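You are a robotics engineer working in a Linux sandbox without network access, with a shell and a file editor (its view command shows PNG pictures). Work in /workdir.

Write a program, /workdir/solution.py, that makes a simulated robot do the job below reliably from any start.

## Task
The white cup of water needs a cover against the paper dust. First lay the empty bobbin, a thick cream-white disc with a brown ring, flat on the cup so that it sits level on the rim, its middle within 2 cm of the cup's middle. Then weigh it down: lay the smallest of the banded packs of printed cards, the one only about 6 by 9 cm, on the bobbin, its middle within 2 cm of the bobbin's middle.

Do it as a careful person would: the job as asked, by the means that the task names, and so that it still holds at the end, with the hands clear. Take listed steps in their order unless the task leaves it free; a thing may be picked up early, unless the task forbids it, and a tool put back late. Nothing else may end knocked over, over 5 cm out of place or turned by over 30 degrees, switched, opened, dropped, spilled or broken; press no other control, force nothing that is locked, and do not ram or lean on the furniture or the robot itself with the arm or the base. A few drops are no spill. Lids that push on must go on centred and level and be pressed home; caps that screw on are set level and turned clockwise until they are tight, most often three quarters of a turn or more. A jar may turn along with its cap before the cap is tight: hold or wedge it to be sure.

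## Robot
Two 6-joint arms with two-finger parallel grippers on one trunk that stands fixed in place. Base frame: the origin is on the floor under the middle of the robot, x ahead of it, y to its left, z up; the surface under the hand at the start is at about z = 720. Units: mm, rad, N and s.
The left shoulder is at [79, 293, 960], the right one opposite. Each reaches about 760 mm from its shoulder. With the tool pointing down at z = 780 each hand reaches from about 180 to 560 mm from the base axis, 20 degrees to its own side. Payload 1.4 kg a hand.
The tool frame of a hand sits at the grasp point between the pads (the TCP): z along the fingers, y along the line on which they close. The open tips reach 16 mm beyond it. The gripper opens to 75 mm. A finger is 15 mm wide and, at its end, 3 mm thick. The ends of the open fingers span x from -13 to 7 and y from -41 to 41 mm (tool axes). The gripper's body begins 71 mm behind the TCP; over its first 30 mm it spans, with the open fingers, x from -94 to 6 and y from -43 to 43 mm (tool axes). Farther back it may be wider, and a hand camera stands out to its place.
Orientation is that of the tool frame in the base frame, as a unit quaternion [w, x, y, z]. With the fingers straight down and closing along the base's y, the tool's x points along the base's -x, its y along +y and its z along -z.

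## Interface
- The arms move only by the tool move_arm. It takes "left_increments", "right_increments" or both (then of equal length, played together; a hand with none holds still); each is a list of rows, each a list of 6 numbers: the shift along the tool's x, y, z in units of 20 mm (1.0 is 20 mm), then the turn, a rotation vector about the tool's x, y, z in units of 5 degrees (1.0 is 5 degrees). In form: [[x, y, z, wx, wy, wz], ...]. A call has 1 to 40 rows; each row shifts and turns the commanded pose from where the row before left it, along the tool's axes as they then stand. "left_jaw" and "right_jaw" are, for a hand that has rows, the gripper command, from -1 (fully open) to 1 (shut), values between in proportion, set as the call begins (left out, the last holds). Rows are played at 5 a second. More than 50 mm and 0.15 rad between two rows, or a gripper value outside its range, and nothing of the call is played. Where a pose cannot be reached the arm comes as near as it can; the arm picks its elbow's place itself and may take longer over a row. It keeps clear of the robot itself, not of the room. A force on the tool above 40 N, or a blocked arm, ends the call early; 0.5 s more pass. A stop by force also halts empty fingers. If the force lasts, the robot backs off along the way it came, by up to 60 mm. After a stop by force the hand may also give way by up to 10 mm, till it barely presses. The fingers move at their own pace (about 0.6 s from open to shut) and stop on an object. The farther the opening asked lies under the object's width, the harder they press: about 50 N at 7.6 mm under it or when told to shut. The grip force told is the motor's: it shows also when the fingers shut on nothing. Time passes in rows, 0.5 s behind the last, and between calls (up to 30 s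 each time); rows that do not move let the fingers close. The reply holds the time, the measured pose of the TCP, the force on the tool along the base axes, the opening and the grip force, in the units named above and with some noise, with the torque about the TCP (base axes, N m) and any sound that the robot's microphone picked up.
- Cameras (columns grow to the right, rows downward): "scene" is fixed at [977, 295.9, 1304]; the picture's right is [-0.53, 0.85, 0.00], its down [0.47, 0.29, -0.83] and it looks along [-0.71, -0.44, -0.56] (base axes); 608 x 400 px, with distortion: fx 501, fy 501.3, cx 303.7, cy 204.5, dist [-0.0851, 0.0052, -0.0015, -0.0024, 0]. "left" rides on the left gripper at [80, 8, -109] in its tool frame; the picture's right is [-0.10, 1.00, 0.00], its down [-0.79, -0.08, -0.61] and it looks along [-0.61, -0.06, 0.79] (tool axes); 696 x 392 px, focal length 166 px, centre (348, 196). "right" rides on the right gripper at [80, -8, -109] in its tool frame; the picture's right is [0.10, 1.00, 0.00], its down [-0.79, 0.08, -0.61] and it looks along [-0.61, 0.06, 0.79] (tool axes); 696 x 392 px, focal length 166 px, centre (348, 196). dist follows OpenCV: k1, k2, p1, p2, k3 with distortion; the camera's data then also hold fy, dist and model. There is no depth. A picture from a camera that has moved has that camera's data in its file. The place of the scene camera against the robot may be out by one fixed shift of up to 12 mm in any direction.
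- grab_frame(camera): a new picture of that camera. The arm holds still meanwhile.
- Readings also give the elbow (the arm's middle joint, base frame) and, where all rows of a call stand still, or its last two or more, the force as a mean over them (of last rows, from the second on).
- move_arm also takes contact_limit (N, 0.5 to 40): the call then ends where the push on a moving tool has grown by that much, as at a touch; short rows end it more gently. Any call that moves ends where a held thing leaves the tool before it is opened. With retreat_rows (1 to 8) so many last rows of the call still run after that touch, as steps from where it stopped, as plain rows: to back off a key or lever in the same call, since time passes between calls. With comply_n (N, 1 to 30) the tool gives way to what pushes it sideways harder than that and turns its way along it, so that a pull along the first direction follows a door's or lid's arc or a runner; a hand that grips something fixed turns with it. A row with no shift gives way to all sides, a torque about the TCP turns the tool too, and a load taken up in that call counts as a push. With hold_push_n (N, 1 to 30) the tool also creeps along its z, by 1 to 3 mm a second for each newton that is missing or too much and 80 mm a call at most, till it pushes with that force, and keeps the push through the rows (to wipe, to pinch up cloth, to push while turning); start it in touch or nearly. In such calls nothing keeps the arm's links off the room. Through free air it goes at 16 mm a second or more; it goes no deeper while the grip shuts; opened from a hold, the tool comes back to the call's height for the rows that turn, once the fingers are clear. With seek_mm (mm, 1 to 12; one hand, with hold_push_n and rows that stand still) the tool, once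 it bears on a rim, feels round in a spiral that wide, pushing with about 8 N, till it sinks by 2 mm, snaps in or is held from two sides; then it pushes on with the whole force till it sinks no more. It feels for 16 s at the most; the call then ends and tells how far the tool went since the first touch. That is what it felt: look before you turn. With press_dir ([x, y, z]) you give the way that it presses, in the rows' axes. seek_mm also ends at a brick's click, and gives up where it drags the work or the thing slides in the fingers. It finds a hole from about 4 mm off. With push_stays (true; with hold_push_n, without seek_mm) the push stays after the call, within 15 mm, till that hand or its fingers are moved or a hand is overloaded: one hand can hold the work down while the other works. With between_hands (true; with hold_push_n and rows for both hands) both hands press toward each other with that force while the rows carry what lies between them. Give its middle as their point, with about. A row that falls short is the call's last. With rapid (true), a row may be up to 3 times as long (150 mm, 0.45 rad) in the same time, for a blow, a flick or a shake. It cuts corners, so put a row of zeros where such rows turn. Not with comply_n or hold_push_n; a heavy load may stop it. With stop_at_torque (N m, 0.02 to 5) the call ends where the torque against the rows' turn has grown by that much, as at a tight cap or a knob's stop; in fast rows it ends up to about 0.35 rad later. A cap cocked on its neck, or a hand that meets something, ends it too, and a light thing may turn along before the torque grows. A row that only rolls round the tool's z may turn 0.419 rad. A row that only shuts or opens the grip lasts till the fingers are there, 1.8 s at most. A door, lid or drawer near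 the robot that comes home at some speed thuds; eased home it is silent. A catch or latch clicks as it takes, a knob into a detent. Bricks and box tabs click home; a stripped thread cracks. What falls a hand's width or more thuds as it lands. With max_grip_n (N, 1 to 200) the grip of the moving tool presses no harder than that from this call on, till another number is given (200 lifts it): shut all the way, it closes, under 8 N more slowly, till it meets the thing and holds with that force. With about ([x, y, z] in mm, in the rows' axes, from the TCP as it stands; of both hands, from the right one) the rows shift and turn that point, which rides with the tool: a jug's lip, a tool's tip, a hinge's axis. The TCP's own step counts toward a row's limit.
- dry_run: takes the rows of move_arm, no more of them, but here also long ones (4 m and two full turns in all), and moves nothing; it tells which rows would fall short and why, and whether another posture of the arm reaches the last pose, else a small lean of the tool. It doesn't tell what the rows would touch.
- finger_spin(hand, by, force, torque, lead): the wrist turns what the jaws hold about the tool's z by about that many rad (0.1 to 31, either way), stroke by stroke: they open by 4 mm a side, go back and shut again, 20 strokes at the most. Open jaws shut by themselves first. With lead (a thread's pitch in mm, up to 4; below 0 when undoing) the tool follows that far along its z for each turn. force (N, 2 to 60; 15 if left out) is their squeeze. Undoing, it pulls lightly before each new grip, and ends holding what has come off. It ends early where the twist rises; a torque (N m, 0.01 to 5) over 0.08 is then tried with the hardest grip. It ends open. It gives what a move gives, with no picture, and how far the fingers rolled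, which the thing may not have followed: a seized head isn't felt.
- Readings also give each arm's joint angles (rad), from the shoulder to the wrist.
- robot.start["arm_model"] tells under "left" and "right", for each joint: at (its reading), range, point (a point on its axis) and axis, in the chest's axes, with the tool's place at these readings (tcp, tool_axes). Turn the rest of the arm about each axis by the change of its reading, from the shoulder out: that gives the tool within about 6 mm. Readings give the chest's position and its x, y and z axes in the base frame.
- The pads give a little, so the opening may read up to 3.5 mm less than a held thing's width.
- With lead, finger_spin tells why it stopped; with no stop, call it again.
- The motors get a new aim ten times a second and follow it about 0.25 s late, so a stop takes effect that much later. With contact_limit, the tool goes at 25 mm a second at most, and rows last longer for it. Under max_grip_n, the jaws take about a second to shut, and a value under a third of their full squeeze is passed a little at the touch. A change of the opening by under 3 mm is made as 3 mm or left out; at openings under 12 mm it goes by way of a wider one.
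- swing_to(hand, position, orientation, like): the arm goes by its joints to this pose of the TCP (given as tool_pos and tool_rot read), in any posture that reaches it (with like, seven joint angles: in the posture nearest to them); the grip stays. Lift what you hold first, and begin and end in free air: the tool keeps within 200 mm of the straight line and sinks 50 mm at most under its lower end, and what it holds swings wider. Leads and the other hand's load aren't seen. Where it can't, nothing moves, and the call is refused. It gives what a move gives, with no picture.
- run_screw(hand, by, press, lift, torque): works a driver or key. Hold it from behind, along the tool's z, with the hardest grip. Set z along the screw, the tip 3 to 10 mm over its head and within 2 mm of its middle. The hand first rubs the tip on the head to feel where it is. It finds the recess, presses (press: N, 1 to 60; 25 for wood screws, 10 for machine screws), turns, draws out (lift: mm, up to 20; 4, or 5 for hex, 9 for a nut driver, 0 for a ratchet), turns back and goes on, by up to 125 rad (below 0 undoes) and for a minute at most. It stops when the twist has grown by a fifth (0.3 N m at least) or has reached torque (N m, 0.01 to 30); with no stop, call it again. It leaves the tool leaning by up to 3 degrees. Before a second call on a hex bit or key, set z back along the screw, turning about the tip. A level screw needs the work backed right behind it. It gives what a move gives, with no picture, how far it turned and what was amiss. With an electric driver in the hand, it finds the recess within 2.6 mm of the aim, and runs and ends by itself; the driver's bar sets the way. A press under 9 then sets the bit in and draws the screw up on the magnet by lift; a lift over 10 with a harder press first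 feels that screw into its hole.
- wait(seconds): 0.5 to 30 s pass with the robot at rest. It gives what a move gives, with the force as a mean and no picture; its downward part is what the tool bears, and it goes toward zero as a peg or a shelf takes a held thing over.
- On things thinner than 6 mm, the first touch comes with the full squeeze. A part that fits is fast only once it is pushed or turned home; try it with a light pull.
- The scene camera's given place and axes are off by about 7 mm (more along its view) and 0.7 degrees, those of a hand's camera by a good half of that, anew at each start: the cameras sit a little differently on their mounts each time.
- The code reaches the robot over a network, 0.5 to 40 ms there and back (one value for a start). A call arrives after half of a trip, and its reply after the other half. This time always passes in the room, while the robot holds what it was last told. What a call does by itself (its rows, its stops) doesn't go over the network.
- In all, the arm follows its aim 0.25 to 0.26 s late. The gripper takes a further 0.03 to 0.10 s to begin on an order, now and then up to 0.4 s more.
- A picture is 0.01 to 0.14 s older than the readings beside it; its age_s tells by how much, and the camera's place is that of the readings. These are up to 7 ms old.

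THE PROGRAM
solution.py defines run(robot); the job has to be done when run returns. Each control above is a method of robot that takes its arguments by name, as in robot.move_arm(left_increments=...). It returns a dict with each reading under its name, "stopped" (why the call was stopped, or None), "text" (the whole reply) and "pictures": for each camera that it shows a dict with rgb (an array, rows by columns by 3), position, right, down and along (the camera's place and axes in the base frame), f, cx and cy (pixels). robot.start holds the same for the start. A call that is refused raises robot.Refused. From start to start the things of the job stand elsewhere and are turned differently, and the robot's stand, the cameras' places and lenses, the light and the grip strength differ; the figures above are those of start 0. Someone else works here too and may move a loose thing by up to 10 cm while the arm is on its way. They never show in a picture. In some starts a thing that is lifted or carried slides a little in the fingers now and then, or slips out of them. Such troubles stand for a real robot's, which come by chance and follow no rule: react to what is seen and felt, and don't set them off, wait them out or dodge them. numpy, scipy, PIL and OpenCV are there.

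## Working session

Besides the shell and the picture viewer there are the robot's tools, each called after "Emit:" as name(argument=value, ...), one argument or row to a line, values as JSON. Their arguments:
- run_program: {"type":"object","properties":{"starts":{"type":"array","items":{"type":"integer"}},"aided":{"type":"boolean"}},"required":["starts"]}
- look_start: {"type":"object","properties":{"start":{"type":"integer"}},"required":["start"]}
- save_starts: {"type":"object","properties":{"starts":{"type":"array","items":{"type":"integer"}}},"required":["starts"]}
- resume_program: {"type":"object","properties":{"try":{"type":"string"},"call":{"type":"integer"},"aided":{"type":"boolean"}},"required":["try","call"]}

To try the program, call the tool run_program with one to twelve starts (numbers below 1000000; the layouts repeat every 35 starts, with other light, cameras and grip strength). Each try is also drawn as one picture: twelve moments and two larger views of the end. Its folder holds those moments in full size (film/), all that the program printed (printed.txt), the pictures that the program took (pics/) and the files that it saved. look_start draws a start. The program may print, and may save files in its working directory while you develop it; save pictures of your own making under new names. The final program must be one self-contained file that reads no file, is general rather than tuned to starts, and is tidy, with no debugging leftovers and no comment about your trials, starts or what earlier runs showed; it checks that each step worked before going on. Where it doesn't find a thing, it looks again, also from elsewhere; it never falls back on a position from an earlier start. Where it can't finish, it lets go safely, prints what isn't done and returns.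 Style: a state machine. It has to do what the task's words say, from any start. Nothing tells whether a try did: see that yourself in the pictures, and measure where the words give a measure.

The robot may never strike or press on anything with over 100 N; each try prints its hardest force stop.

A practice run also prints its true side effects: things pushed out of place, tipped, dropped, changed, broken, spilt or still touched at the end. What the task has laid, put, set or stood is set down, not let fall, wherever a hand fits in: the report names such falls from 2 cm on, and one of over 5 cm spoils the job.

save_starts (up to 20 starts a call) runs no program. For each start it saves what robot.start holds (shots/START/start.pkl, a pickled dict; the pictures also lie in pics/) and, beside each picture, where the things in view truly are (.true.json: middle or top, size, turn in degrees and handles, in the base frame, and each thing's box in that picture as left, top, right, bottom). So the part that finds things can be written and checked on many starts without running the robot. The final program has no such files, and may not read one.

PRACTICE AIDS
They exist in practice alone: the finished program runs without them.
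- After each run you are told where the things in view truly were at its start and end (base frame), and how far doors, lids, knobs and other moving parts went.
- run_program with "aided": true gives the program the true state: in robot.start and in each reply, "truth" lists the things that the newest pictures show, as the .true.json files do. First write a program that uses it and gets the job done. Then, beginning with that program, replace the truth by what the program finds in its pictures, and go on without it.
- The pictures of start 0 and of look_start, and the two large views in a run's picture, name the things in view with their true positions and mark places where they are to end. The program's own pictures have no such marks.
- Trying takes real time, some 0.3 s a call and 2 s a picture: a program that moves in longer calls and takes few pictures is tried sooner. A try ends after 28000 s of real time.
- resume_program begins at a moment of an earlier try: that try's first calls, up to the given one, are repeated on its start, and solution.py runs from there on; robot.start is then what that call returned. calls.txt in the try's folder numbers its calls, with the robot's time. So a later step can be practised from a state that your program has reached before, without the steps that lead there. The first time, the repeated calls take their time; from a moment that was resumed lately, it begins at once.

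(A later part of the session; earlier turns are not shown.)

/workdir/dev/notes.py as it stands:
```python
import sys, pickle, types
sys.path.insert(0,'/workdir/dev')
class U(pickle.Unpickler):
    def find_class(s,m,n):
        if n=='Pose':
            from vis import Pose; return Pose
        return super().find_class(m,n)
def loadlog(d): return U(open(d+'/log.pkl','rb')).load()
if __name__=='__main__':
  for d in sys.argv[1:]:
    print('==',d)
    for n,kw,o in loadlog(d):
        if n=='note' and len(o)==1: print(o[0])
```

Emit:
run_program(
  starts=[22,24,29,32,17,2,3,4,11,21,26,34],
  aided=true,
)

```text
start 22: the program ran to its end; ended at 289 s after 123 calls; force stops 0; side effects: none; picture: runs/017_start22/film.png
truly, at the start (base frame, mm): empty bobbin middle [385.0, -166.0, 733.0], turned -161.0 degrees; wetting cup middle [532.0, -252.0, 758.0], turned -97.0 degrees; small banded card pack middle [430.0, -8.0, 735.0], turned -138.0 degrees; banded card pack middle [501.0, 161.0, 825.0], turned -142.0 degrees; banded card pack middle [500.0, 161.0, 795.0], turned -141.0 degrees; banded card pack middle [499.0, 165.0, 765.0], turned -140.0 degrees; banded card pack middle [498.0, 160.0, 735.0], turned -139.0 degrees
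truly, at the end (base frame, mm): empty bobbin middle [542.0, -251.0, 808.0], turned 148.0 degrees; wetting cup middle [532.0, -252.0, 758.0], turned -97.0 degrees; small banded card pack middle [541.0, -252.0, 836.0], turned -173.0 degrees; banded card pack middle [501.0, 161.0, 825.0], turned -142.0 degrees; banded card pack middle [500.0, 161.0, 795.0], turned -141.0 degrees; banded card pack middle [499.0, 165.0, 765.0], turned -140.0 degrees; small upright carton middle [580.0, 730.0, 820.0], turned -110.0 degrees; banded card pack middle [498.0, 160.0, 735.0], turned -139.0 degrees
Setback: the bobbin is no longer where it was.
Done.

start 24: the program ran to its end; ended at 228 s after 103 calls; force stops 0; side effects: none; picture: runs/017_start24/film.png
truly, at the start (base frame, mm): empty bobbin middle [413.0, -191.0, 733.0], turned 139.0 degrees; wetting cup middle [567.0, -190.0, 758.0], turned 55.0 degrees; small banded card pack middle [508.0, 76.0, 735.0], turned -138.0 degrees; banded card pack middle [501.0, 240.0, 825.0], turned -142.0 degrees; banded card pack middle [500.0, 240.0, 795.0], turned -141.0 degrees; banded card pack middle [499.0, 244.0, 765.0], turned -140.0 degrees; banded card pack middle [498.0, 239.0, 735.0], turned -139.0 degrees
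truly, at the end (base frame, mm): empty bobbin middle [570.0, -192.0, 808.0], turned 133.0 degrees; wetting cup middle [570.0, -189.0, 758.0], turned 55.0 degrees; small banded card pack middle [573.0, -190.0, 836.0], turned -165.0 degrees; banded card pack middle [501.0, 240.0, 825.0], turned -142.0 degrees; banded card pack middle [500.0, 240.0, 795.0], turned -141.0 degrees; banded card pack middle [499.0, 244.0, 765.0], turned -140.0 degrees; small upright carton middle [580.0, 630.0, 820.0], turned -110.0 degrees; banded card pack middle [498.0, 239.0, 735.0], turned -139.0 degrees; low sample box middle [470.0, 750.0, 740.0], turned -63.0 degrees
Done.

start 29: the program ran to its end; ended at 300 s after 138 calls; force stops 0; side effects: none; picture: runs/017_start29/film.png
truly, at the start (base frame, mm): empty bobbin middle [479.0, -228.0, 733.0], turned -163.0 degrees; wetting cup middle [610.0, -241.0, 758.0], turned -106.0 degrees; small banded card pack middle [542.0, -13.0, 735.0], turned -138.0 degrees; banded card pack middle [551.0, 160.0, 825.0], turned -142.0 degrees; banded card pack middle [550.0, 160.0, 795.0], turned -141.0 degrees; banded card pack middle [549.0, 164.0, 765.0], turned -140.0 degrees; banded card pack middle [548.0, 159.0, 735.0], turned -139.0 degrees
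truly, at the end (base frame, mm): empty bobbin middle [612.0, -242.0, 808.0], turned -166.0 degrees; wetting cup middle [611.0, -241.0, 758.0], turned -105.0 degrees; small banded card pack middle [616.0, -240.0, 836.0], turned -176.0 degrees; banded card pack middle [551.0, 160.0, 825.0], turned -142.0 degrees; banded card pack middle [550.0, 160.0, 795.0], turned -141.0 degrees; small upright carton middle [630.0, 680.0, 820.0], turned -110.0 degrees; banded card pack middle [549.0, 164.0, 765.0], turned -140.0 degrees
Setback: stopped in row 13 (right hand): the held thing left the tool; the commanded pose is now the measured one.
Done.

start 32: the program ran to its end; ended at 270 s after 117 calls; force stops 0; side effects: none; picture: runs/017_start32/film.png
truly, at the start (base frame, mm): empty bobbin middle [405.0, -183.0, 733.0], turned 46.0 degrees; wetting cup middle [517.0, -144.0, 758.0], turned -156.0 degrees; small banded card pack middle [502.0, 99.0, 735.0], turned -138.0 degrees; banded card pack middle [450.0, 268.0, 825.0], turned -142.0 degrees; banded card pack middle [449.0, 268.0, 795.0], turned -141.0 degrees; banded card pack middle [448.0, 272.0, 765.0], turned -140.0 degrees; banded card pack middle [447.0, 267.0, 735.0], turned -139.0 degrees
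truly, at the end (base frame, mm): empty bobbin middle [519.0, -144.0, 808.0], turned 39.0 degrees; wetting cup middle [518.0, -144.0, 758.0], turned -156.0 degrees; small banded card pack middle [512.0, -148.0, 836.0], turned -159.0 degrees; banded card pack middle [450.0, 268.0, 825.0], turned -142.0 degrees; banded card pack middle [449.0, 268.0, 795.0], turned -141.0 degrees; banded card pack middle [448.0, 272.0, 765.0], turned -140.0 degrees; banded card pack middle [447.0, 267.0, 735.0], turned -139.0 degrees
Setback: the bobbin is no longer where it was.
Done.

start 17: the program ran to its end; ended at 259 s after 116 calls; force stops 0; side effects: none; picture: runs/017_start17/film.png
truly, at the start (base frame, mm): empty bobbin middle [408.0, 5.0, 733.0], turned 41.0 degrees; wetting cup middle [610.0, 146.0, 758.0], turned -90.0 degrees; small banded card pack middle [479.0, 276.0, 735.0], turned -138.0 degrees; banded card pack middle [501.0, 444.0, 825.0], turned -142.0 degrees; banded card pack middle [500.0, 444.0, 795.0], turned -141.0 degrees; banded card pack middle [499.0, 448.0, 765.0], turned -140.0 degrees; banded card pack middle [498.0, 443.0, 735.0], turned -139.0 degrees
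truly, at the end (base frame, mm): empty bobbin middle [613.0, 144.0, 808.0], turned 62.0 degrees; wetting cup middle [610.0, 146.0, 758.0], turned -90.0 degrees; small banded card pack middle [614.0, 144.0, 836.0], turned 162.0 degrees; banded card pack middle [501.0, 444.0, 825.0], turned -142.0 degrees; banded card pack middle [500.0, 444.0, 795.0], turned -141.0 degrees; banded card pack middle [499.0, 448.0, 765.0], turned -140.0 degrees; banded card pack middle [498.0, 443.0, 735.0], turned -139.0 degrees; small upright carton middle [580.0, 730.0, 820.0], turned -110.0 degrees
Setback: the pack is no longer where it was.
Done.

start 2: the program ran to its end; ended at 265 s after 118 calls; force stops 0; side effects: none; picture: runs/017_start2/film.png
truly, at the start (base frame, mm): empty bobbin middle [415.0, -43.0, 733.0], turned 105.0 degrees; wetting cup middle [621.0, -57.0, 758.0], turned -17.0 degrees; small banded card pack middle [511.0, 194.0, 735.0], turned -138.0 degrees; banded card pack middle [451.0, 351.0, 825.0], turned -142.0 degrees; banded card pack middle [450.0, 351.0, 795.0], turned -141.0 degrees; banded card pack middle [449.0, 355.0, 765.0], turned -140.0 degrees; banded card pack middle [448.0, 350.0, 735.0], turned -139.0 degrees
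truly, at the end (base frame, mm): empty bobbin middle [620.0, -59.0, 808.0], turned 96.0 degrees; wetting cup middle [622.0, -57.0, 758.0], turned -16.0 degrees; small banded card pack middle [622.0, -58.0, 836.0], turned -157.0 degrees; banded card pack middle [451.0, 351.0, 825.0], turned -142.0 degrees; banded card pack middle [450.0, 351.0, 795.0], turned -141.0 degrees; banded card pack middle [449.0, 355.0, 765.0], turned -140.0 degrees; banded card pack middle [448.0, 350.0, 735.0], turned -139.0 degrees; small upright carton middle [530.0, 680.0, 820.0], turned -110.0 degrees; low sample box middle [420.0, 800.0, 740.0], turned -63.0 degrees
Setback: the bobbin is no longer where it was.
Done.

start 3: the program ran to its end; ended at 452 s after 133 calls; force stops 0; side effects: none; picture: runs/017_start3/film.png
truly, at the start (base frame, mm): empty bobbin middle [294.0, -184.0, 733.0], turned 179.0 degrees; wetting cup middle [666.0, -229.0, 758.0], turned -40.0 degrees; small banded card pack middle [488.0, -39.0, 735.0], turned -138.0 degrees; banded card pack middle [451.0, 119.0, 825.0], turned -142.0 degrees; banded card pack middle [450.0, 119.0, 795.0], turned -141.0 degrees; banded card pack middle [449.0, 123.0, 765.0], turned -140.0 degrees; banded card pack middle [448.0, 118.0, 735.0], turned -139.0 degrees
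truly, at the end (base frame, mm): empty bobbin middle [669.0, -229.0, 808.0], turned 108.0 degrees; wetting cup middle [666.0, -229.0, 758.0], turned -40.0 degrees; small banded card pack middle [668.0, -231.0, 836.0], turned -174.0 degrees; banded card pack middle [451.0, 119.0, 825.0], turned -142.0 degrees; banded card pack middle [450.0, 119.0, 795.0], turned -141.0 degrees; banded card pack middle [449.0, 123.0, 765.0], turned -140.0 degrees; banded card pack middle [448.0, 118.0, 735.0], turned -139.0 degrees
Setback: the bobbin is no longer where it was.
Done.

start 4: the program ran to its end; ended at 232 s after 106 calls; force stops 0; side effects: none; picture: runs/017_start4/film.png
truly, at the start (base frame, mm): empty bobbin middle [409.0, -101.0, 733.0], turned 96.0 degrees; wetting cup middle [589.0, -206.0, 758.0], turned -130.0 degrees; small banded card pack middle [441.0, 13.0, 735.0], turned -138.0 degrees; banded card pack middle [501.0, 169.0, 825.0], turned -142.0 degrees; banded card pack middle [500.0, 169.0, 795.0], turned -141.0 degrees; banded card pack middle [499.0, 173.0, 765.0], turned -140.0 degrees; banded card pack middle [498.0, 168.0, 735.0], turned -139.0 degrees
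truly, at the end (base frame, mm): empty bobbin middle [602.0, -203.0, 808.0], turned 73.0 degrees; wetting cup middle [589.0, -206.0, 758.0], turned -130.0 degrees; small banded card pack middle [599.0, -205.0, 836.0], turned -171.0 degrees; banded card pack middle [501.0, 169.0, 825.0], turned -142.0 degrees; small upright carton middle [580.0, 680.0, 820.0], turned -110.0 degrees; banded card pack middle [500.0, 169.0, 795.0], turned -141.0 degrees; banded card pack middle [499.0, 173.0, 765.0], turned -140.0 degrees; banded card pack middle [498.0, 168.0, 735.0], turned -139.0 degrees
Done.

start 11: the program ran to its end; ended at 222 s after 105 calls; force stops 0; side effects: none; picture: runs/017_start11/film.png
truly, at the start (base frame, mm): empty bobbin middle [391.0, -207.0, 733.0], turned 37.0 degrees; wetting cup middle [513.0, -199.0, 758.0], turned -103.0 degrees; small banded card pack middle [505.0, -63.0, 735.0], turned -138.0 degrees; banded card pack middle [451.0, 105.0, 825.0], turned -142.0 degrees; banded card pack middle [450.0, 105.0, 795.0], turned -141.0 degrees; banded card pack middle [449.0, 109.0, 765.0], turned -140.0 degrees; banded card pack middle [448.0, 104.0, 735.0], turned -139.0 degrees
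truly, at the end (base frame, mm): empty bobbin middle [517.0, -201.0, 808.0], turned 32.0 degrees; wetting cup middle [518.0, -199.0, 758.0], turned -103.0 degrees; small banded card pack middle [516.0, -200.0, 836.0], turned -170.0 degrees; small upright carton middle [530.0, 680.0, 820.0], turned -110.0 degrees; banded card pack middle [451.0, 105.0, 825.0], turned -142.0 degrees; banded card pack middle [450.0, 105.0, 795.0], turned -141.0 degrees; banded card pack middle [449.0, 109.0, 765.0], turned -140.0 degrees
Done.

start 21: the program ran to its end; ended at 289 s after 122 calls; force stops 0; side effects: none; picture: runs/017_start21/film.png
truly, at the start (base frame, mm): empty bobbin middle [526.0, -242.0, 733.0], turned -106.0 degrees; wetting cup middle [627.0, -124.0, 758.0], turned 140.0 degrees; small banded card pack middle [568.0, 1.0, 735.0], turned -138.0 degrees; banded card pack middle [614.0, 168.0, 825.0], turned -142.0 degrees; banded card pack middle [613.0, 168.0, 795.0], turned -141.0 degrees; banded card pack middle [612.0, 172.0, 765.0], turned -140.0 degrees; banded card pack middle [611.0, 167.0, 735.0], turned -139.0 degrees
truly, at the end (base frame, mm): empty bobbin middle [627.0, -124.0, 808.0], turned -100.0 degrees; wetting cup middle [627.0, -124.0, 758.0], turned 140.0 degrees; small banded card pack middle [627.0, -124.0, 836.0], turned -163.0 degrees; small upright carton middle [530.0, 630.0, 820.0], turned -110.0 degrees; low sample box middle [420.0, 750.0, 740.0], turned -63.0 degrees; banded card pack middle [614.0, 168.0, 825.0], turned -142.0 degrees
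Setback: the bobbin is no longer where it was.
Done.

start 26: the program ran to its end; ended at 347 s after 159 calls; force stops 0; side effects: none; picture: runs/017_start26/film.png
truly, at the start (base frame, mm): empty bobbin middle [456.0, -317.0, 733.0], turned -37.0 degrees; wetting cup middle [606.0, -366.0, 758.0], turned -115.0 degrees; small banded card pack middle [475.0, -123.0, 735.0], turned -138.0 degrees; banded card pack middle [551.0, 36.0, 825.0], turned -142.0 degrees; banded card pack middle [550.0, 36.0, 795.0], turned -141.0 degrees; banded card pack middle [549.0, 40.0, 765.0], turned -140.0 degrees; banded card pack middle [548.0, 35.0, 735.0], turned -139.0 degrees
truly, at the end (base frame, mm): empty bobbin middle [613.0, -366.0, 808.0], turned -42.0 degrees; wetting cup middle [606.0, -366.0, 758.0], turned -115.0 degrees; small banded card pack middle [614.0, -368.0, 836.0], turned 173.0 degrees; small upright carton middle [630.0, 630.0, 820.0], turned -110.0 degrees; low sample box middle [520.0, 750.0, 740.0], turned -63.0 degrees
Setback: stopped in row 10 (right hand): the held thing left the tool; the commanded pose is now the measured one.
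Setback: stopped in row 11 (right hand): the held thing left the tool; the commanded pose is now the measured one.
Done.

start 34: the program ran to its end; ended at 282 s after 117 calls; force stops 0; side effects: none; picture: runs/017_start34/film.png
truly, at the start (base frame, mm): empty bobbin middle [362.0, -88.0, 733.0], turned 22.0 degrees; wetting cup middle [621.0, -65.0, 758.0], turned 91.0 degrees; small banded card pack middle [514.0, -27.0, 735.0], turned -138.0 degrees; banded card pack middle [501.0, 133.0, 825.0], turned -142.0 degrees; banded card pack middle [500.0, 133.0, 795.0], turned -141.0 degrees; banded card pack middle [499.0, 137.0, 765.0], turned -140.0 degrees; banded card pack middle [498.0, 132.0, 735.0], turned -139.0 degrees
truly, at the end (base frame, mm): empty bobbin middle [623.0, -66.0, 808.0], turned 16.0 degrees; wetting cup middle [621.0, -65.0, 758.0], turned 91.0 degrees; small banded card pack middle [621.0, -67.0, 836.0], turned -158.0 degrees; small upright carton middle [580.0, 680.0, 820.0], turned -110.0 degrees; banded card pack middle [501.0, 133.0, 825.0], turned -142.0 degrees; banded card pack middle [500.0, 133.0, 795.0], turned -141.0 degrees; banded card pack middle [499.0, 137.0, 765.0], turned -140.0 degrees
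Setback: the bobbin is no longer where it was.
Done.
```

```bash
cd /workdir/dev; for s in 4 22 11; do echo "== $s"; python3 notes.py ../runs/017_start$s 2>/dev/null | cut -c1-230 | awk '/# grasp/{n++} n>=1{print} /# survey/&&n>=1{exit}' | grep -v "^#\|follow" | sed 's/ S\[.*//'; done
```

```text
== 4
  -- picture 7 right call 27 E[ 408 -100  758] t0 W[ 589 -206  758] t0
     fit bobbin q0.62 [407.8 -98.5 757.8] d [-0.3 -0.3 -0.2] lean [ 0.2 -0.4] held
     in hand [ 6.9 -0.1  6.7] pitch 32.8 open 69.3 10.9
  -- picture 8 right call 30 E[ 555 -107  865] t1 W[ 589 -206  758] t0
     fit bobbin q0.63 [ 560.1 -107.8  864.5] d [ 2.6  1.3 -1.1] lean [-0.6  1. ] held
     in hand [5.1 0.2 9.2] pitch 32.1 open 69.3 11.1
     fit cup q0.76 [ 594.2 -207.4  757.8] d [ 9.1 -5.6  0.5] lean [-0.3 -0.6] doubt 35.0
  -- picture 9 right call 34 E[ 591 -207  862] t2 W[ 589 -206  758] t0
     fit bobbin q0.58 [ 595.1 -208.4  860.9] d [-0.2 -0.   0. ] lean [ 0.  -0.7] held
     in hand [5.3 0.2 9.1] pitch 32.4 open 69.3 11.0
     fit cup q0.84 [ 592.6 -210.1  756.8] d [-2.8 -2.2 -1.8] lean [ 1.1 -0.2] doubt 15.0
  -- picture 10 right call 40 E[ 589 -209  831] t1 W[ 589 -206  758] t0
     fit bobbin q0.56 [ 590.5 -208.9  831.3] d [-2.4 -0.4  1.3] lean [-0.6  1.6] held
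     in hand [6.6 0.2 6.6] pitch 30.8 open 69.3 11.4
     fit cup q0.65 [ 591.9 -205.7  756.9] d [-1.1  2.3  0.1] lean [-0.1  0.2] doubt 6.0
  -- picture 11 right call 43 E[ 587 -208  818] t3 W[ 589 -206  758] t0
     fit bobbin q0.61 [ 589.6 -207.1  818.1] d [ 0.8  0.1 -0.4] lean [-0.7  1.7] held
     in hand [6.2 0.1 7.4] pitch 28.9 open 69.3 11.1
     fit cup q0.73 [ 591.2 -205.4  757.2] d [-0.3  0.4  0.3] lean [-0.1  0.2] doubt 4.0
   lower (gap,lag,fz) 7.0/2.7/0 5.2/3.4/1 2.6/3.3/1 1.5/4.7/1 0.4/6.1/2 0.0/8.2/2 -0.3/10.4/2 0.0/6.7/2
   lower miss [-5.  -1.3 -0. ] slack 64
  -- picture 12 right call 55 E[ 594 -204  808] t0 W[ 589 -206  758] t0
     fit bobbin q0.73 [ 597.9 -201.9  808.2] d [ 1.2  2.1 -0.2] lean [-1.2  1.4] doubt 12.0
     fit cup q0.64 [ 589.7 -204.5  760.7] d [-1.6  1.   3.8] lean [0.2 0.2] doubt 12.0
== 22
  -- picture 11 right call 42 E[ 329 -181  757] t1 W[ 532 -252  758] t0
     fit bobbin q0.68 [ 327.6 -173.9  763.8] d [ 0.3 -0.1 -0.3] lean [ 0.2 -0.8] held
     in hand [ 4.1 -0.3  7.5] pitch 33.1 open 69.4 10.9
  -- picture 12 right call 45 E[ 508 -162  862] t2 W[ 532 -252  758] t0
     fit bobbin q0.61 [ 509.9 -156.   871.5] d [ 1.9  0.8 -0.7] lean [-0.1  0.8] held
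     in hand [ 2.9 -0.1  9.3] pitch 32.8 open 69.4 11.2
     fit cup q0.82 [ 528.  -243.6  763.4] d [-2.9  6.2 -1.2] lean [-2.7 -0.8] doubt 35.0
  -- picture 13 right call 47 E[ 527 -251  862] t1 W[ 532 -252  758] t0
     fit bobbin q0.57 [ 529.6 -249.4  870.3] d [-0.3  0.   0. ] lean [ 0.8 -0.3] held
     in hand [ 3.1 -0.1  9.1] pitch 33.2 open 69.4 10.5
     fit cup q0.79 [ 533.7 -253.   766.3] d [ 4.2 -4.1 -1.5] lean [ 1.2 -0.5] doubt 15.0
  -- picture 14 right call 53 E[ 532 -253  832] t1 W[ 532 -252  758] t0
     fit bobbin q0.60 [ 533.5 -250.1  841.1] d [-1.7 -0.3  0.7] lean [-0.6  0.9] held
     in hand [ 4.1 -0.1  7.5] pitch 32.7 open 69.4 10.9
     fit cup q0.67 [ 534.1 -249.1  766.1] d [-0.5  1.7 -0.2] lean [-0.2  0.3] doubt 6.0
  -- picture 15 right call 57 E[ 532 -253  820] t1 W[ 532 -252  758] t0
     fit bobbin q0.63 [ 532.9 -250.1  828.9] d [-0.3 -0.   0.1] lean [-0.5  0.4] held
     in hand [ 4.3 -0.1  7.3] pitch 33.2 open 69.4 10.9
     fit cup q0.72 [ 533.6 -249.3  766.4] d [-0.1  0.   0.2] lean [0.1 0.1] doubt 4.0
   lower (gap,lag,fz) 6.2/3.9/1 4.8/5.0/1 2.5/5.2/1 0.9/6.1/1 -0.1/7.6/2 -0.5/9.7/3 -0.6/12.1/4 -0.2/8.5/3
   lower miss [-3.5 -0.1  0.2] slack 157
  -- picture 16 right call 69 E[ 535 -252  808] t0 W[ 532 -252  758] t0
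     fit bobbin q0.71 [ 539.9 -251.3  817.5] d [ 2.8 -2.3  0.4] lean [-0.3  1.2] doubt 12.0
     fit cup q0.65 [ 541.9 -251.3  761.6] d [ 8.4 -2.2 -4.7] lean [0.6 0. ] doubt 12.0
== 11
  -- picture 7 right call 26 E[ 391 -207  756] t0 W[ 513 -199  758] t0
     fit bobbin q0.65 [ 393.2 -213.5  742.1] d [ 0.7  0.  -0.6] lean [ 0.  -0.2] held
     in hand [ 3.9 -0.2  9.1] pitch 33.3 open 69.3 10.5
  -- picture 8 right call 29 E[ 479 -103  862] t0 W[ 513 -199  758] t0
     fit bobbin q0.66 [ 483.2 -112.3  848. ] d [-0.2 -0.   0.2] lean [-0.4  0.4] held
     in hand [ 3.9 -0.1  8.8] pitch 33.1 open 69.3 10.8
     fit cup q0.79 [ 517.8 -207.7  744.3] d [ 3.1 -7.8  3.5] lean [ 0.1 -1. ] doubt 35.0
  -- picture 9 right call 31 E[ 513 -196  861] t2 W[ 513 -199  758] t0
     fit bobbin q0.62 [ 518.5 -202.6  847.9] d [ 0.7  0.1 -0.3] lean [ 0.6 -0. ] held
     in hand [ 3.5 -0.1  9.4] pitch 33.4 open 69.3 11.4
     fit cup q0.81 [ 517.6 -206.1  744.5] d [-2.1  1.5 -0.3] lean [ 0.2 -0.1] doubt 15.0
  -- picture 10 right call 37 E[ 514 -198  832] t2 W[ 513 -199  758] t0
     fit bobbin q0.66 [ 518.3 -205.   818.6] d [0.2 0.  0.2] lean [-1.   2.8] held
     in hand [ 3.2 -0.2  9.4] pitch 30.3 open 69.3 10.8
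     fit cup q0.66 [ 516.9 -206.5  744.5] d [-0.8 -0.8 -0.1] lean [0.1 0.4] doubt 6.0
  -- picture 11 right call 40 E[ 511 -201  818] t4 W[ 513 -199  758] t0
     fit bobbin q0.66 [ 514.4 -207.5  805.5] d [-0.5 -0.   0.1] lean [0.2 0.2] held
     in hand [ 3.6 -0.1  9.1] pitch 30.4 open 69.3 10.5
     fit cup q0.67 [ 515.6 -205.7  745.5] d [-0.7  0.6  1.1] lean [0.1 0.1] doubt 4.0
   lower (gap,lag,fz) 7.6/2.0/0 6.1/3.0/1 2.9/2.3/1 3.0/4.9/2 2.3/6.7/2 1.8/8.7/3 1.8/4.7/1
   lower miss [-3.7  0.6 -1.8] slack 113
  -- picture 12 right call 51 E[ 516 -201  808] t0 W[ 518 -199  758] t0
     fit bobbin q0.72 [ 520.1 -203.5  795.7] d [-0.2  2.5 -1.5] lean [0.  0.2] doubt 12.0
     fit cup q0.63 [ 528.9 -200.2  747.9] d [12.5  5.1  3.2] lean [0.1 0. ] doubt 12.0
```

```bash
cd /workdir/dev; for s in 4 22 26 32; do echo "== $s"; python3 notes.py ../runs/017_start$s 2>/dev/null | cut -c1-230 | tac | awk '{print} /# aim/{exit}' | tac | grep -v "^#\|follow\|search\|in hand" | tail -n +7 | head -14; done
```

```text
== 4
  -- picture 21 right call 84 E[ 594 -204  808] t0 W[ 589 -206  758] t0 S[ 593 -204  859] t1
     fit pack q0.70 [ 595.  -206.1  859.7] d [-0.1 -0.   0.1] lean [-0.1 -2.5] held
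     fit bobbin q0.79 [ 594.2 -207.6  808.4] d [ 0.2 -0.1  1.1] lean [0.2 0.1] doubt 6.0
  -- picture 22 right call 89 E[ 594 -204  808] t0 W[ 589 -206  758] t0 S[ 593 -206  848] t2
     fit pack q0.71 [ 595.  -207.7  847.8] d [0.1 0.  0. ] lean [-0.1  0. ] held
   lower (gap,lag,fz) 11.0/-9.6/-1 9.6/-8.5/0 5.8/-9.8/-1 5.6/-7.5/-1 6.2/-4.4/0 4.0/-4.1/-0 1.6/-4.0/0 0.9/-2.2/1 0.5/-0.1/0 0.1/2.0/1
   lower miss [-2.  -0.4 -0.1] slack 78
  -- picture 23 right call 103 E[ 602 -203  808] t0 W[ 589 -206  758] t0 S[ 599 -205  836] t0
     fit pack q0.71 [ 598.  -204.2  833.6] d [ 1.2  2.6 -2.5] lean [ 0.2 -2.5] doubt 12.0
     fit bobbin q0.88 [ 592.1 -204.7  802. ] d [-2.5  2.7 -5.9] lean [-0.1 -0. ] doubt 12.0
  -- picture 24 scene call 105 E[ 602 -203  808] t0 W[ 589 -206  758] t0 S[ 599 -205  836] t0
cpu 33
== 22
  -- picture 25 right call 102 E[ 535 -252  808] t0 W[ 532 -252  758] t0 S[ 532 -253  860] t3
     fit pack q0.67 [ 532.8 -252.   870.1] d [-0.1 -0.1 -0. ] lean [-0.1  0.1] held
     fit bobbin q0.79 [ 527.7 -251.8  823.9] d [-4.6  0.5  5.6] lean [-0.1 -1.2] doubt 6.0
  -- picture 26 right call 106 E[ 535 -252  808] t0 W[ 532 -252  758] t0 S[ 532 -254  850] t2
     fit pack q0.69 [ 533.5 -251.1  859.4] d [ 0.  -0.1  0. ] lean [0.1 0.7] held
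     fit bobbin q0.81 [ 529.7 -250.4  821.7] d [-4.5  0.6  2.2] lean [ 0.1 -0.2] doubt 4.0
   lower (gap,lag,fz) 10.1/-1.7/1 9.0/-0.3/0 7.0/0.2/1 4.3/-0.0/1 1.8/-0.0/1 -0.2/0.5/2 -0.6/2.6/2 -1.1/4.6/3 -1.2/7.0/2 -0.8/3.4/2
   lower miss [-3.8  0.1  0.8] slack 168
  -- picture 27 right call 120 E[ 542 -251  808] t0 W[ 532 -252  758] t0 S[ 541 -252  836] t0
     fit pack q0.72 [ 540.3 -251.6  845.2] d [ 2.5 -1.7 -1.4] lean [ 0.1 -1.4] doubt 12.0
     fit bobbin q0.79 [ 531.5 -251.1  818.3] d [-2.2 -1.4 -0.5] lean [ 0. -0.] doubt 12.0
  -- picture 28 scene call 122 E[ 542 -251  808] t0 W[ 532 -252  758] t0 S[ 541 -252  836] t0
cpu 59
== 26
  -- picture 33 right call 138 E[ 610 -365  808] t0 W[ 606 -366  758] t0 S[ 608 -367  855] t1
     fit pack q0.75 [ 609.2 -368.5  853.6] d [-0.1  0.1  0. ] lean [-0.5 -1.6] held
     fit bobbin q0.80 [ 609.3 -367.   806.1] d [0.  0.3 1.1] lean [0.3 0.3] doubt 6.0
  -- picture 34 right call 142 E[ 610 -365  808] t0 W[ 606 -366  758] t0 S[ 607 -367  844] t1
     fit pack q0.75 [ 607.8 -366.4  841.8] d [ 0.  0. -0.] lean [-0.9 -1.7] held
   lower (gap,lag,fz) 7.3/-8.3/-2 6.9/-6.2/-1 5.7/-4.9/0 3.5/-4.6/-0 2.0/-3.6/0 -0.4/-3.5/1 -0.5/-1.1/-0 -0.7/1.2/1 -0.8/3.6/4
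   lower miss [-2.6  1.1  0.8] slack 53
  -- picture 35 right call 155 E[ 613 -366  808] t0 W[ 606 -366  758] t0 S[ 614 -368  836] t0
     fit pack q0.72 [ 612.2 -367.9  831.2] d [ 0.1 -0.4 -2.7] lean [-0.1 -3. ] doubt 12.0
     fit bobbin q0.92 [ 603.6 -365.5  805.2] d [-6.   1.1 -0.3] lean [-0. -0.] doubt 12.0
  -- picture 36 scene call 157 E[ 613 -366  808] t0 W[ 606 -366  758] t0 S[ 614 -368  836] t0
  -- picture 37 scene call 159 E[ 613 -366  808] t0 W[ 606 -366  758] t0 S[ 614 -368  836] t0
cpu 63
== 32
  -- picture 25 right call 100 E[ 520 -144  808] t0 W[ 518 -144  758] t0 S[ 512 -150  866] t3
     fit pack q0.72 [ 512.  -145.1  870.3] d [-0.1 -0.1 -0.1] lean [0.1 0.1] held
     fit bobbin q0.77 [ 511.  -142.5  818.2] d [-1.2  2.6  0.4] lean [-0.5 -0.4] doubt 6.0
  -- picture 26 right call 105 E[ 520 -144  808] t0 W[ 518 -144  758] t0 S[ 512 -148  854] t4
     fit pack q0.73 [ 512.7 -143.   857.6] d [ 0.  0. -0.] lean [0.1 0.9] held
     fit bobbin q0.84 [ 512.5 -142.1  816.8] d [ 0.9  0.8 -1.2] lean [-0.   0.1] doubt 4.0
   lower (gap,lag,fz) 7.6/-0.0/1 5.8/0.7/0 4.5/1.9/2 0.8/0.7/0 -2.0/0.4/1
   lower miss [-0.4 -0.1  2. ] slack 162
  -- picture 27 right call 114 E[ 519 -144  808] t0 W[ 518 -144  758] t0 S[ 512 -148  836] t0
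     fit pack q0.72 [ 509.  -147.   837.1] d [-2.6 -4.3 -7.3] lean [ 1.6 -3.1] doubt 12.0
     fit bobbin q0.00 [ 511.2 -142.7  817.8] d [0. 0. 0.] lean [-0.  0.] doubt 12.0
  -- picture 28 scene call 116 E[ 519 -144  808] t0 W[ 518 -144  758] t0 S[ 512 -148  836] t0
cpu 47
```

```bash
cd /workdir/dev; cat > t23.py <<'E'
"""touch-down traces: gap / outward drift / lag, and the true movement of the layers"""
import glob,sys,re,numpy as np
from notes import loadlog
np.set_printoptions(precision=0,suppress=True,linewidth=250)
for d in sorted(sum([glob.glob('../runs/'+a+'_*') for a in sys.argv[1:]],[])):
    L=loadlog(d); state=None; T={}; tr=[]
    for n,kw,o in L:
        if n=='note' and o[0].startswith('# '):
            state=o[0].split()[1]
            if state=='lay': T0=dict(T); tr=[last]
        if n=='move_arm':
            side='left' if 'left_increments' in kw else 'right'; last=np.array(o[side+'_tool_pos'])
            if side+'_jaw' in kw:
                if kw[side+'_jaw']==1: what='B' if o[side+'_opening']>64 else 'P'
                if state=='lay': state='open'; opened=last
            if state=='lay': tr.append(last)
        if n=='note' and 'lower (gap' in o[0]: gl=[x.split('/')[:2] for x in o[0].split()[2:]]
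        if n=='grab_frame':
            for t in o.get('truth',[]):
                if abs(t['centre'][1])<600: T[t['name'][:5]]=np.array(t['centre'],float)
            if state=='inspect':
                u=last-[79,293 if side=='left' else -293,0]; u[2]=0; u/=np.linalg.norm(u)
                load,sup=('empty','wetti') if what=='B' else ('small','empty')
                print(d[8:].ljust(11),what,'load %+3.0f sup %+3.0f h0 %2.0f |'%((T[load]-T0[load])@u,(T[sup]-T0[sup])@u,T0[load][2]-T[load][2]),
                      ' '.join('%s/%+.0f/%.0f'%(g,(p-tr[0])@u,float(l)) for (g,l),p in zip(gl,tr[1:])),'| open %+.0f %+.0f'%((opened-tr[-1])@u,(opened-tr[-1])[2]))
E
python3 t23.py 015 017 | sort -k2,2 -s
```

```text
015_start5  B load  +3 sup  +0 h0  6 | 6.2/+0/-2 6.8/+1/1 7.3/+2/4 6.5/+2/6 6.8/+2/2 | open +0 +1
015_start7  B load  +5 sup  +0 h0  9 | 5.2/-0/6 4.5/+0/8 2.1/+1/8 0.4/+1/9 -1.0/+2/10 -1.5/+4/12 -1.6/+4/14 | open -0 -1
015_start8  B load  +3 sup  +0 h0 13 | 8.5/-0/3 7.6/-0/5 5.5/+1/5 2.3/+2/4 3.1/+3/8 1.5/+4/9 -1.8/+3/8 | open +0 +0
017_start2  B load  +4 sup  +1 h0 10 | 2.7/-0/-2 5.6/+2/4 2.6/+1/3 -1.2/+2/2 -1.0/+3/4 -0.9/+3/7 -1.4/+3/9 -0.4/+3/6 | open +1 +2
017_start3  B load  +4 sup  +0 h0  7 | 6.5/+0/-1 6.2/+1/1 6.9/+2/4 8.6/+3/2 | open +0 +0
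017_start4  B load  +8 sup  +0 h0 10 | 7.0/+1/3 5.2/+1/3 2.6/+2/3 1.5/+4/5 0.4/+5/6 0.0/+6/8 -0.3/+7/10 0.0/+7/7 | open +0 +0
015_start5  P load  +2 sup  +0 h0 12 | 11.4/+1/-9 12.1/+2/-6 12.2/+2/-4 8.5/+1/-5 3.7/+0/-7 0.7/+0/-8 1.3/+1/-4 -0.1/+2/-3 -0.5/+2/-1 | open +2 +1
015_start7  P load  -1 sup  +0 h0 12 | 7.0/-1/-13 4.9/-1/-13 2.8/-1/-12 -1.0/-1/-14 -1.8/-1/-12 | open +1 +0
015_start8  P load  +3 sup  +0 h0 15 | 12.1/+1/-12 12.1/+2/-10 8.7/+1/-11 7.8/+1/-9 6.0/+1/-8 5.9/+2/-6 1.2/+1/-8 0.3/+1/-7 -0.7/+1/-5 -0.7/+3/-3 | open +2 -1
017_start2  P load  +0 sup  +0 h0 16 | 5.6/+0/2 2.8/+0/2 -0.5/+1/1 -2.7/+1/1 | open +2 +2
017_start3  P load  +3 sup  +1 h0 12 | 7.5/-1/-10 7.8/-0/-7 6.2/+0/-6 4.8/-0/-5 1.2/-1/-6 1.6/-1/-3 1.6/+0/-1 0.6/+1/1 | open +2 +2
017_start4  P load  +6 sup  +8 h0 12 | 11.0/+1/-10 9.6/+1/-8 5.8/-1/-10 5.6/-1/-8 6.2/+1/-4 4.0/+0/-4 1.6/-0/-4 0.9/+0/-2 0.5/+1/-0 0.1/+2/2 | open +3 +0
015_start10 B load  +3 sup  +0 h0 12 | 8.9/-1/8 5.7/-1/7 1.9/-1/6 0.5/+0/7 0.2/+1/9 -0.4/+3/11 -0.3/+3/7 | open -0 -0
015_start13 B load  +3 sup  +0 h0 11 | 7.1/-0/5 4.2/-0/4 0.8/-0/3 0.3/+1/5 -0.1/+2/7 -0.1/+3/10 0.2/+3/6 | open -0 -0
015_start15 B load  +2 sup  +0 h0 11 | 6.3/-0/4 4.0/+1/4 4.8/+2/8 4.2/+2/10 4.4/+2/6 | open -1 -1
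015_start17 B load  +2 sup  +0 h0 12 | 7.9/-1/6 6.8/+0/7 4.4/+1/7 1.0/-1/6 0.3/-0/8 -0.3/+2/10 -0.8/+3/12 -0.3/+3/8 | open -2 -1
015_start25 B load  +5 sup  +0 h0 12 | 5.9/-1/2 3.1/+1/1 1.9/+3/2 1.6/+4/5 1.4/+6/7 1.5/+6/3 | open +1 +1
015_start27 B load  +4 sup  +0 h0 12 | 8.8/-0/5 7.1/+0/6 4.7/+0/6 2.2/+1/6 -0.8/+1/5 -0.3/+3/8 -0.9/+3/10 -0.4/+5/13 -0.3/+5/9 | open +0 -0
015_start28 B load  +2 sup  +0 h0 10 | 9.4/+1/2 9.4/+1/5 8.1/+3/6 2.6/+0/3 2.5/+0/6 0.7/+1/6 -0.7/+1/7 -0.9/+2/10 -1.0/+2/12 -0.9/+3/8 | open -1 -1
015_start30 B load  +2 sup  -1 h0 12 | 8.0/-1/5 2.8/-1/3 2.7/+1/5 1.8/+2/7 1.7/+3/9 1.9/+3/5 | open -1 -3
015_start31 B load  +3 sup  +0 h0 13 | 9.7/+0/8 5.6/-1/6 3.9/-0/7 0.8/-1/7 -0.2/+1/8 -0.9/+1/10 -1.0/+2/12 -0.7/+2/9 | open -0 -0
017_start11 B load  +5 sup  +5 h0 10 | 7.6/+0/2 6.1/+1/3 2.9/+2/2 3.0/+2/5 2.3/+4/7 1.8/+6/9 1.8/+6/5 | open -1 -0
017_start17 B load  +3 sup  +0 h0 13 | 10.1/+0/7 6.6/-1/6 5.9/-1/8 3.6/-0/8 1.1/-1/8 -0.2/-0/9 -0.5/+1/12 -0.4/+2/14 -0.3/+2/10 | open -1 -2
017_start21 B load  +0 sup  +0 h0 10 | 3.4/-1/2 3.1/+0/4 1.1/-0/4 1.3/+1/7 1.1/+1/3 | open -1 -0
017_start22 B load  +3 sup  +0 h0 12 | 6.2/+1/4 4.8/+1/5 2.5/+0/5 0.9/+0/6 -0.1/+2/8 -0.5/+3/10 -0.6/+4/12 -0.2/+4/8 | open -1 -1
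017_start24 B load  +2 sup  +3 h0 12 | 7.7/-1/2 6.8/+0/3 2.7/+1/2 2.2/+2/4 2.4/+2/6 2.2/+4/9 2.3/+4/5 | open +1 -0
017_start26 B load  +5 sup  +0 h0 11 | 10.5/+0/5 9.8/+1/7 7.8/+1/7 4.9/+1/7 1.7/+1/6 0.7/+1/8 0.5/+2/10 -0.0/+4/12 -0.0/+4/8 | open -2 -2
017_start29 B load  +4 sup  +1 h0 10 | 9.2/+1/8 7.3/+2/8 4.5/+1/8 2.1/+1/8 1.3/+3/10 1.1/+3/12 0.8/+4/14 0.8/+4/10 | open +1 +1
017_start32 B load  +4 sup  +1 h0  9 | 6.0/+0/5 4.7/+1/6 2.8/+1/7 2.4/+2/9 1.9/+3/11 0.7/+4/12 1.0/+4/8 | open -0 -0
017_start34 B load  +1 sup  +0 h0 11 | 9.2/+0/-6 7.8/+0/-5 4.8/-1/-6 5.3/+0/-2 0.7/-1/-5 0.2/-1/-3 0.7/+0/0 0.3/+1/2 | open -0 -3
015_start10 P load +13 sup  +4 h0 17 | 5.8/+0/-9 3.1/+2/-9 2.2/+3/-7 1.1/+4/-6 -1.0/+5/-6 -0.6/+8/-3 -0.1/+10/0 | open +0 -0
015_start13 P load  +4 sup  +4 h0  9 | 9.1/-0/-4 7.7/-0/-3 5.6/+0/-2 5.0/+2/-0 3.9/+2/1 3.8/+2/3 3.5/+3/6 3.3/+3/1 | open -0 +0
015_start15 P load  +2 sup  +0 h0 10 | 8.6/+0/-19 8.9/+1/-17 7.0/+1/-16 4.7/+1/-16 4.5/+1/-14 2.9/+1/-13 3.3/+2/-10 -0.1/+1/-11 -0.2/+1/-8 -0.1/+2/-6 -1.1/+2/-4 | open +2 +2
015_start17 P load  -3 sup  +1 h0 17 | 7.1/-3/-18 5.2/-4/-17 3.0/-5/-17 0.9/-5/-16 -1.1/-6/-16 -0.8/-5/-13 -0.9/-4/-11 | open +2 -1
015_start25 P load  +6 sup  +6 h0 19 | 9.6/+0/-4 7.7/+0/-3 6.1/-0/-2 3.2/-1/-3 0.1/-1/-3 -0.4/+0/-1 -1.1/+1/0 -1.5/+3/3 | open +0 +0
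015_start27 P load  +0 sup  +0 h0 17 | 8.9/-1/-14 7.5/-1/-13 4.9/-2/-13 2.0/-2/-14 0.8/-3/-12 0.2/-2/-11 -0.5/-2/-9 -0.9/-1/-7 | open +3 +0
015_start28 P load  +9 sup  +6 h0 16 | 7.7/+1/-4 5.9/+2/-4 3.5/+2/-4 1.0/+2/-4 0.8/+3/-1 -0.4/+4/0 -2.2/+5/1 | open +2 +2
015_start30 P load  +5 sup  +0 h0 12 | 9.3/+0/-5 5.9/+0/-6 4.1/+1/-5 2.0/+1/-4 1.6/+2/-2 1.8/+4/0 | open +1 +0
015_start31 P load  +3 sup  +0 h0 12 | 10.0/+0/-13 10.5/+1/-10 8.3/+1/-10 4.7/-0/-11 3.4/-0/-10 3.6/+1/-7 2.1/+0/-6 -0.5/-0/-6 -0.6/+1/-4 -0.6/+1/-1 -0.6/+2/1 | open +1 +1
017_start11 P load  +3 sup  +1 h0 16 | 10.2/-0/2 7.6/-0/2 4.0/-2/0 1.8/-1/1 -0.2/-1/1 -1.3/+0/3 -1.2/+1/5 -1.5/+2/7 -1.5/+2/3 | open +0 +0
017_start17 P load  +1 sup  +0 h0 10 | 8.7/-0/-10 8.9/+1/-7 6.3/+1/-7 5.8/+1/-5 1.6/+0/-7 1.3/+0/-5 1.3/+0/-2 1.3/+0/0 | open +3 +1
017_start21 P load  +4 sup  +2 h0 15 | 10.5/+0/-1 7.6/+0/-1 7.6/+0/1 3.1/-1/-1 2.7/+0/1 -0.0/-0/1 -0.8/+1/3 -0.7/+1/5 -1.0/+3/8 -0.9/+3/4 | open +0 +0
017_start22 P load  +9 sup  +7 h0 14 | 10.1/+1/-2 9.0/+2/-0 7.0/+2/0 4.3/+1/-0 1.8/-0/-0 -0.2/-0/0 -0.6/+1/3 -1.1/+3/5 -1.2/+4/7 -0.8/+4/3 | open +0 +0
017_start24 P load  +5 sup  +3 h0 10 | 8.8/+0/-1 5.7/+1/-1 3.7/+1/-1 1.4/+2/-1 0.6/+4/1 0.5/+4/4 0.7/+5/6 0.8/+5/2 | open +0 +0
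017_start26 P load  +7 sup  +3 h0  8 | 7.3/+1/-8 6.9/+2/-6 5.7/+2/-5 3.5/+2/-5 2.0/+2/-4 -0.4/+2/-4 -0.5/+2/-1 -0.7/+3/1 -0.8/+4/4 | open +0 +0
017_start29 P load  +5 sup  +0 h0  8 | 6.6/-0/-4 5.8/-0/-2 4.9/+1/-0 3.2/+1/0 1.6/+1/1 -0.3/+3/2 -0.4/+4/4 -0.7/+5/6 -0.6/+6/2 | open +0 -0
017_start32 P load  +0 sup  -1 h0 18 | 7.6/-2/-0 5.8/-1/1 4.5/-1/2 0.8/-2/1 -2.0/-1/0 | open +0 -0
017_start34 P load  +1 sup  -1 h0 13 | 8.8/-0/-14 7.4/-1/-13 6.8/+0/-11 6.2/+0/-9 5.7/+1/-7 3.1/-1/-8 1.8/-1/-6 1.6/+0/-4 0.9/+0/-2 | open +3 +2
```

```bash
cd /workdir/dev; python3 t23.py 015 017 > /tmp/tr.txt; python3 - <<'E'
import numpy as np
for per,thr,doubt in ((2.0,1.25,1.5),(2.5,1.25,1.5),(2.0,1.25,0.5),(2.0,1.5,0.5),(1.75,1.5,0.0)):
    old=[];new=[];early=[];miss=0
    for l in open('/tmp/tr.txt'):
        t=[tuple(map(float,x.split('/'))) for x in l.split('|')[1].split()]
        st=0; stop=None
        for i,(g,dr,lag) in enumerate(t):
            if i: st=st+1 if t[i-1][0]-g<thr else 0
            if g+doubt<per*st or st>=6: stop=i; break
        if stop is None: miss+=1; stop=len(t)-1
        old.append(t[-1][1]); new.append(t[stop][1]); early.append(t[stop][0]-min(x[0] for x in t))
    print(per,thr,doubt,'drift old %.1f max %.0f new %.1f max %.0f'%(np.mean(old),max(old),np.mean(new),max(new)),'early mean %.1f max %.1f'%(np.mean(early),max(early)),'not stopped',miss,len(old))
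E
```

```text
2.0 1.25 1.5 drift old 2.9 max 10 new 1.6 max 5 early mean 0.5 max 2.4 not stopped 2 48
2.5 1.25 1.5 drift old 2.9 max 10 new 1.5 max 5 early mean 0.6 max 4.8 not stopped 1 48
2.0 1.25 0.5 drift old 2.9 max 10 new 1.4 max 5 early mean 0.6 max 3.0 not stopped 1 48
2.0 1.5 0.5 drift old 2.9 max 10 new 1.3 max 5 early mean 0.7 max 4.8 not stopped 1 48
1.75 1.5 0.0 drift old 2.9 max 10 new 1.2 max 4 early mean 0.8 max 4.8 not stopped 1 48
```

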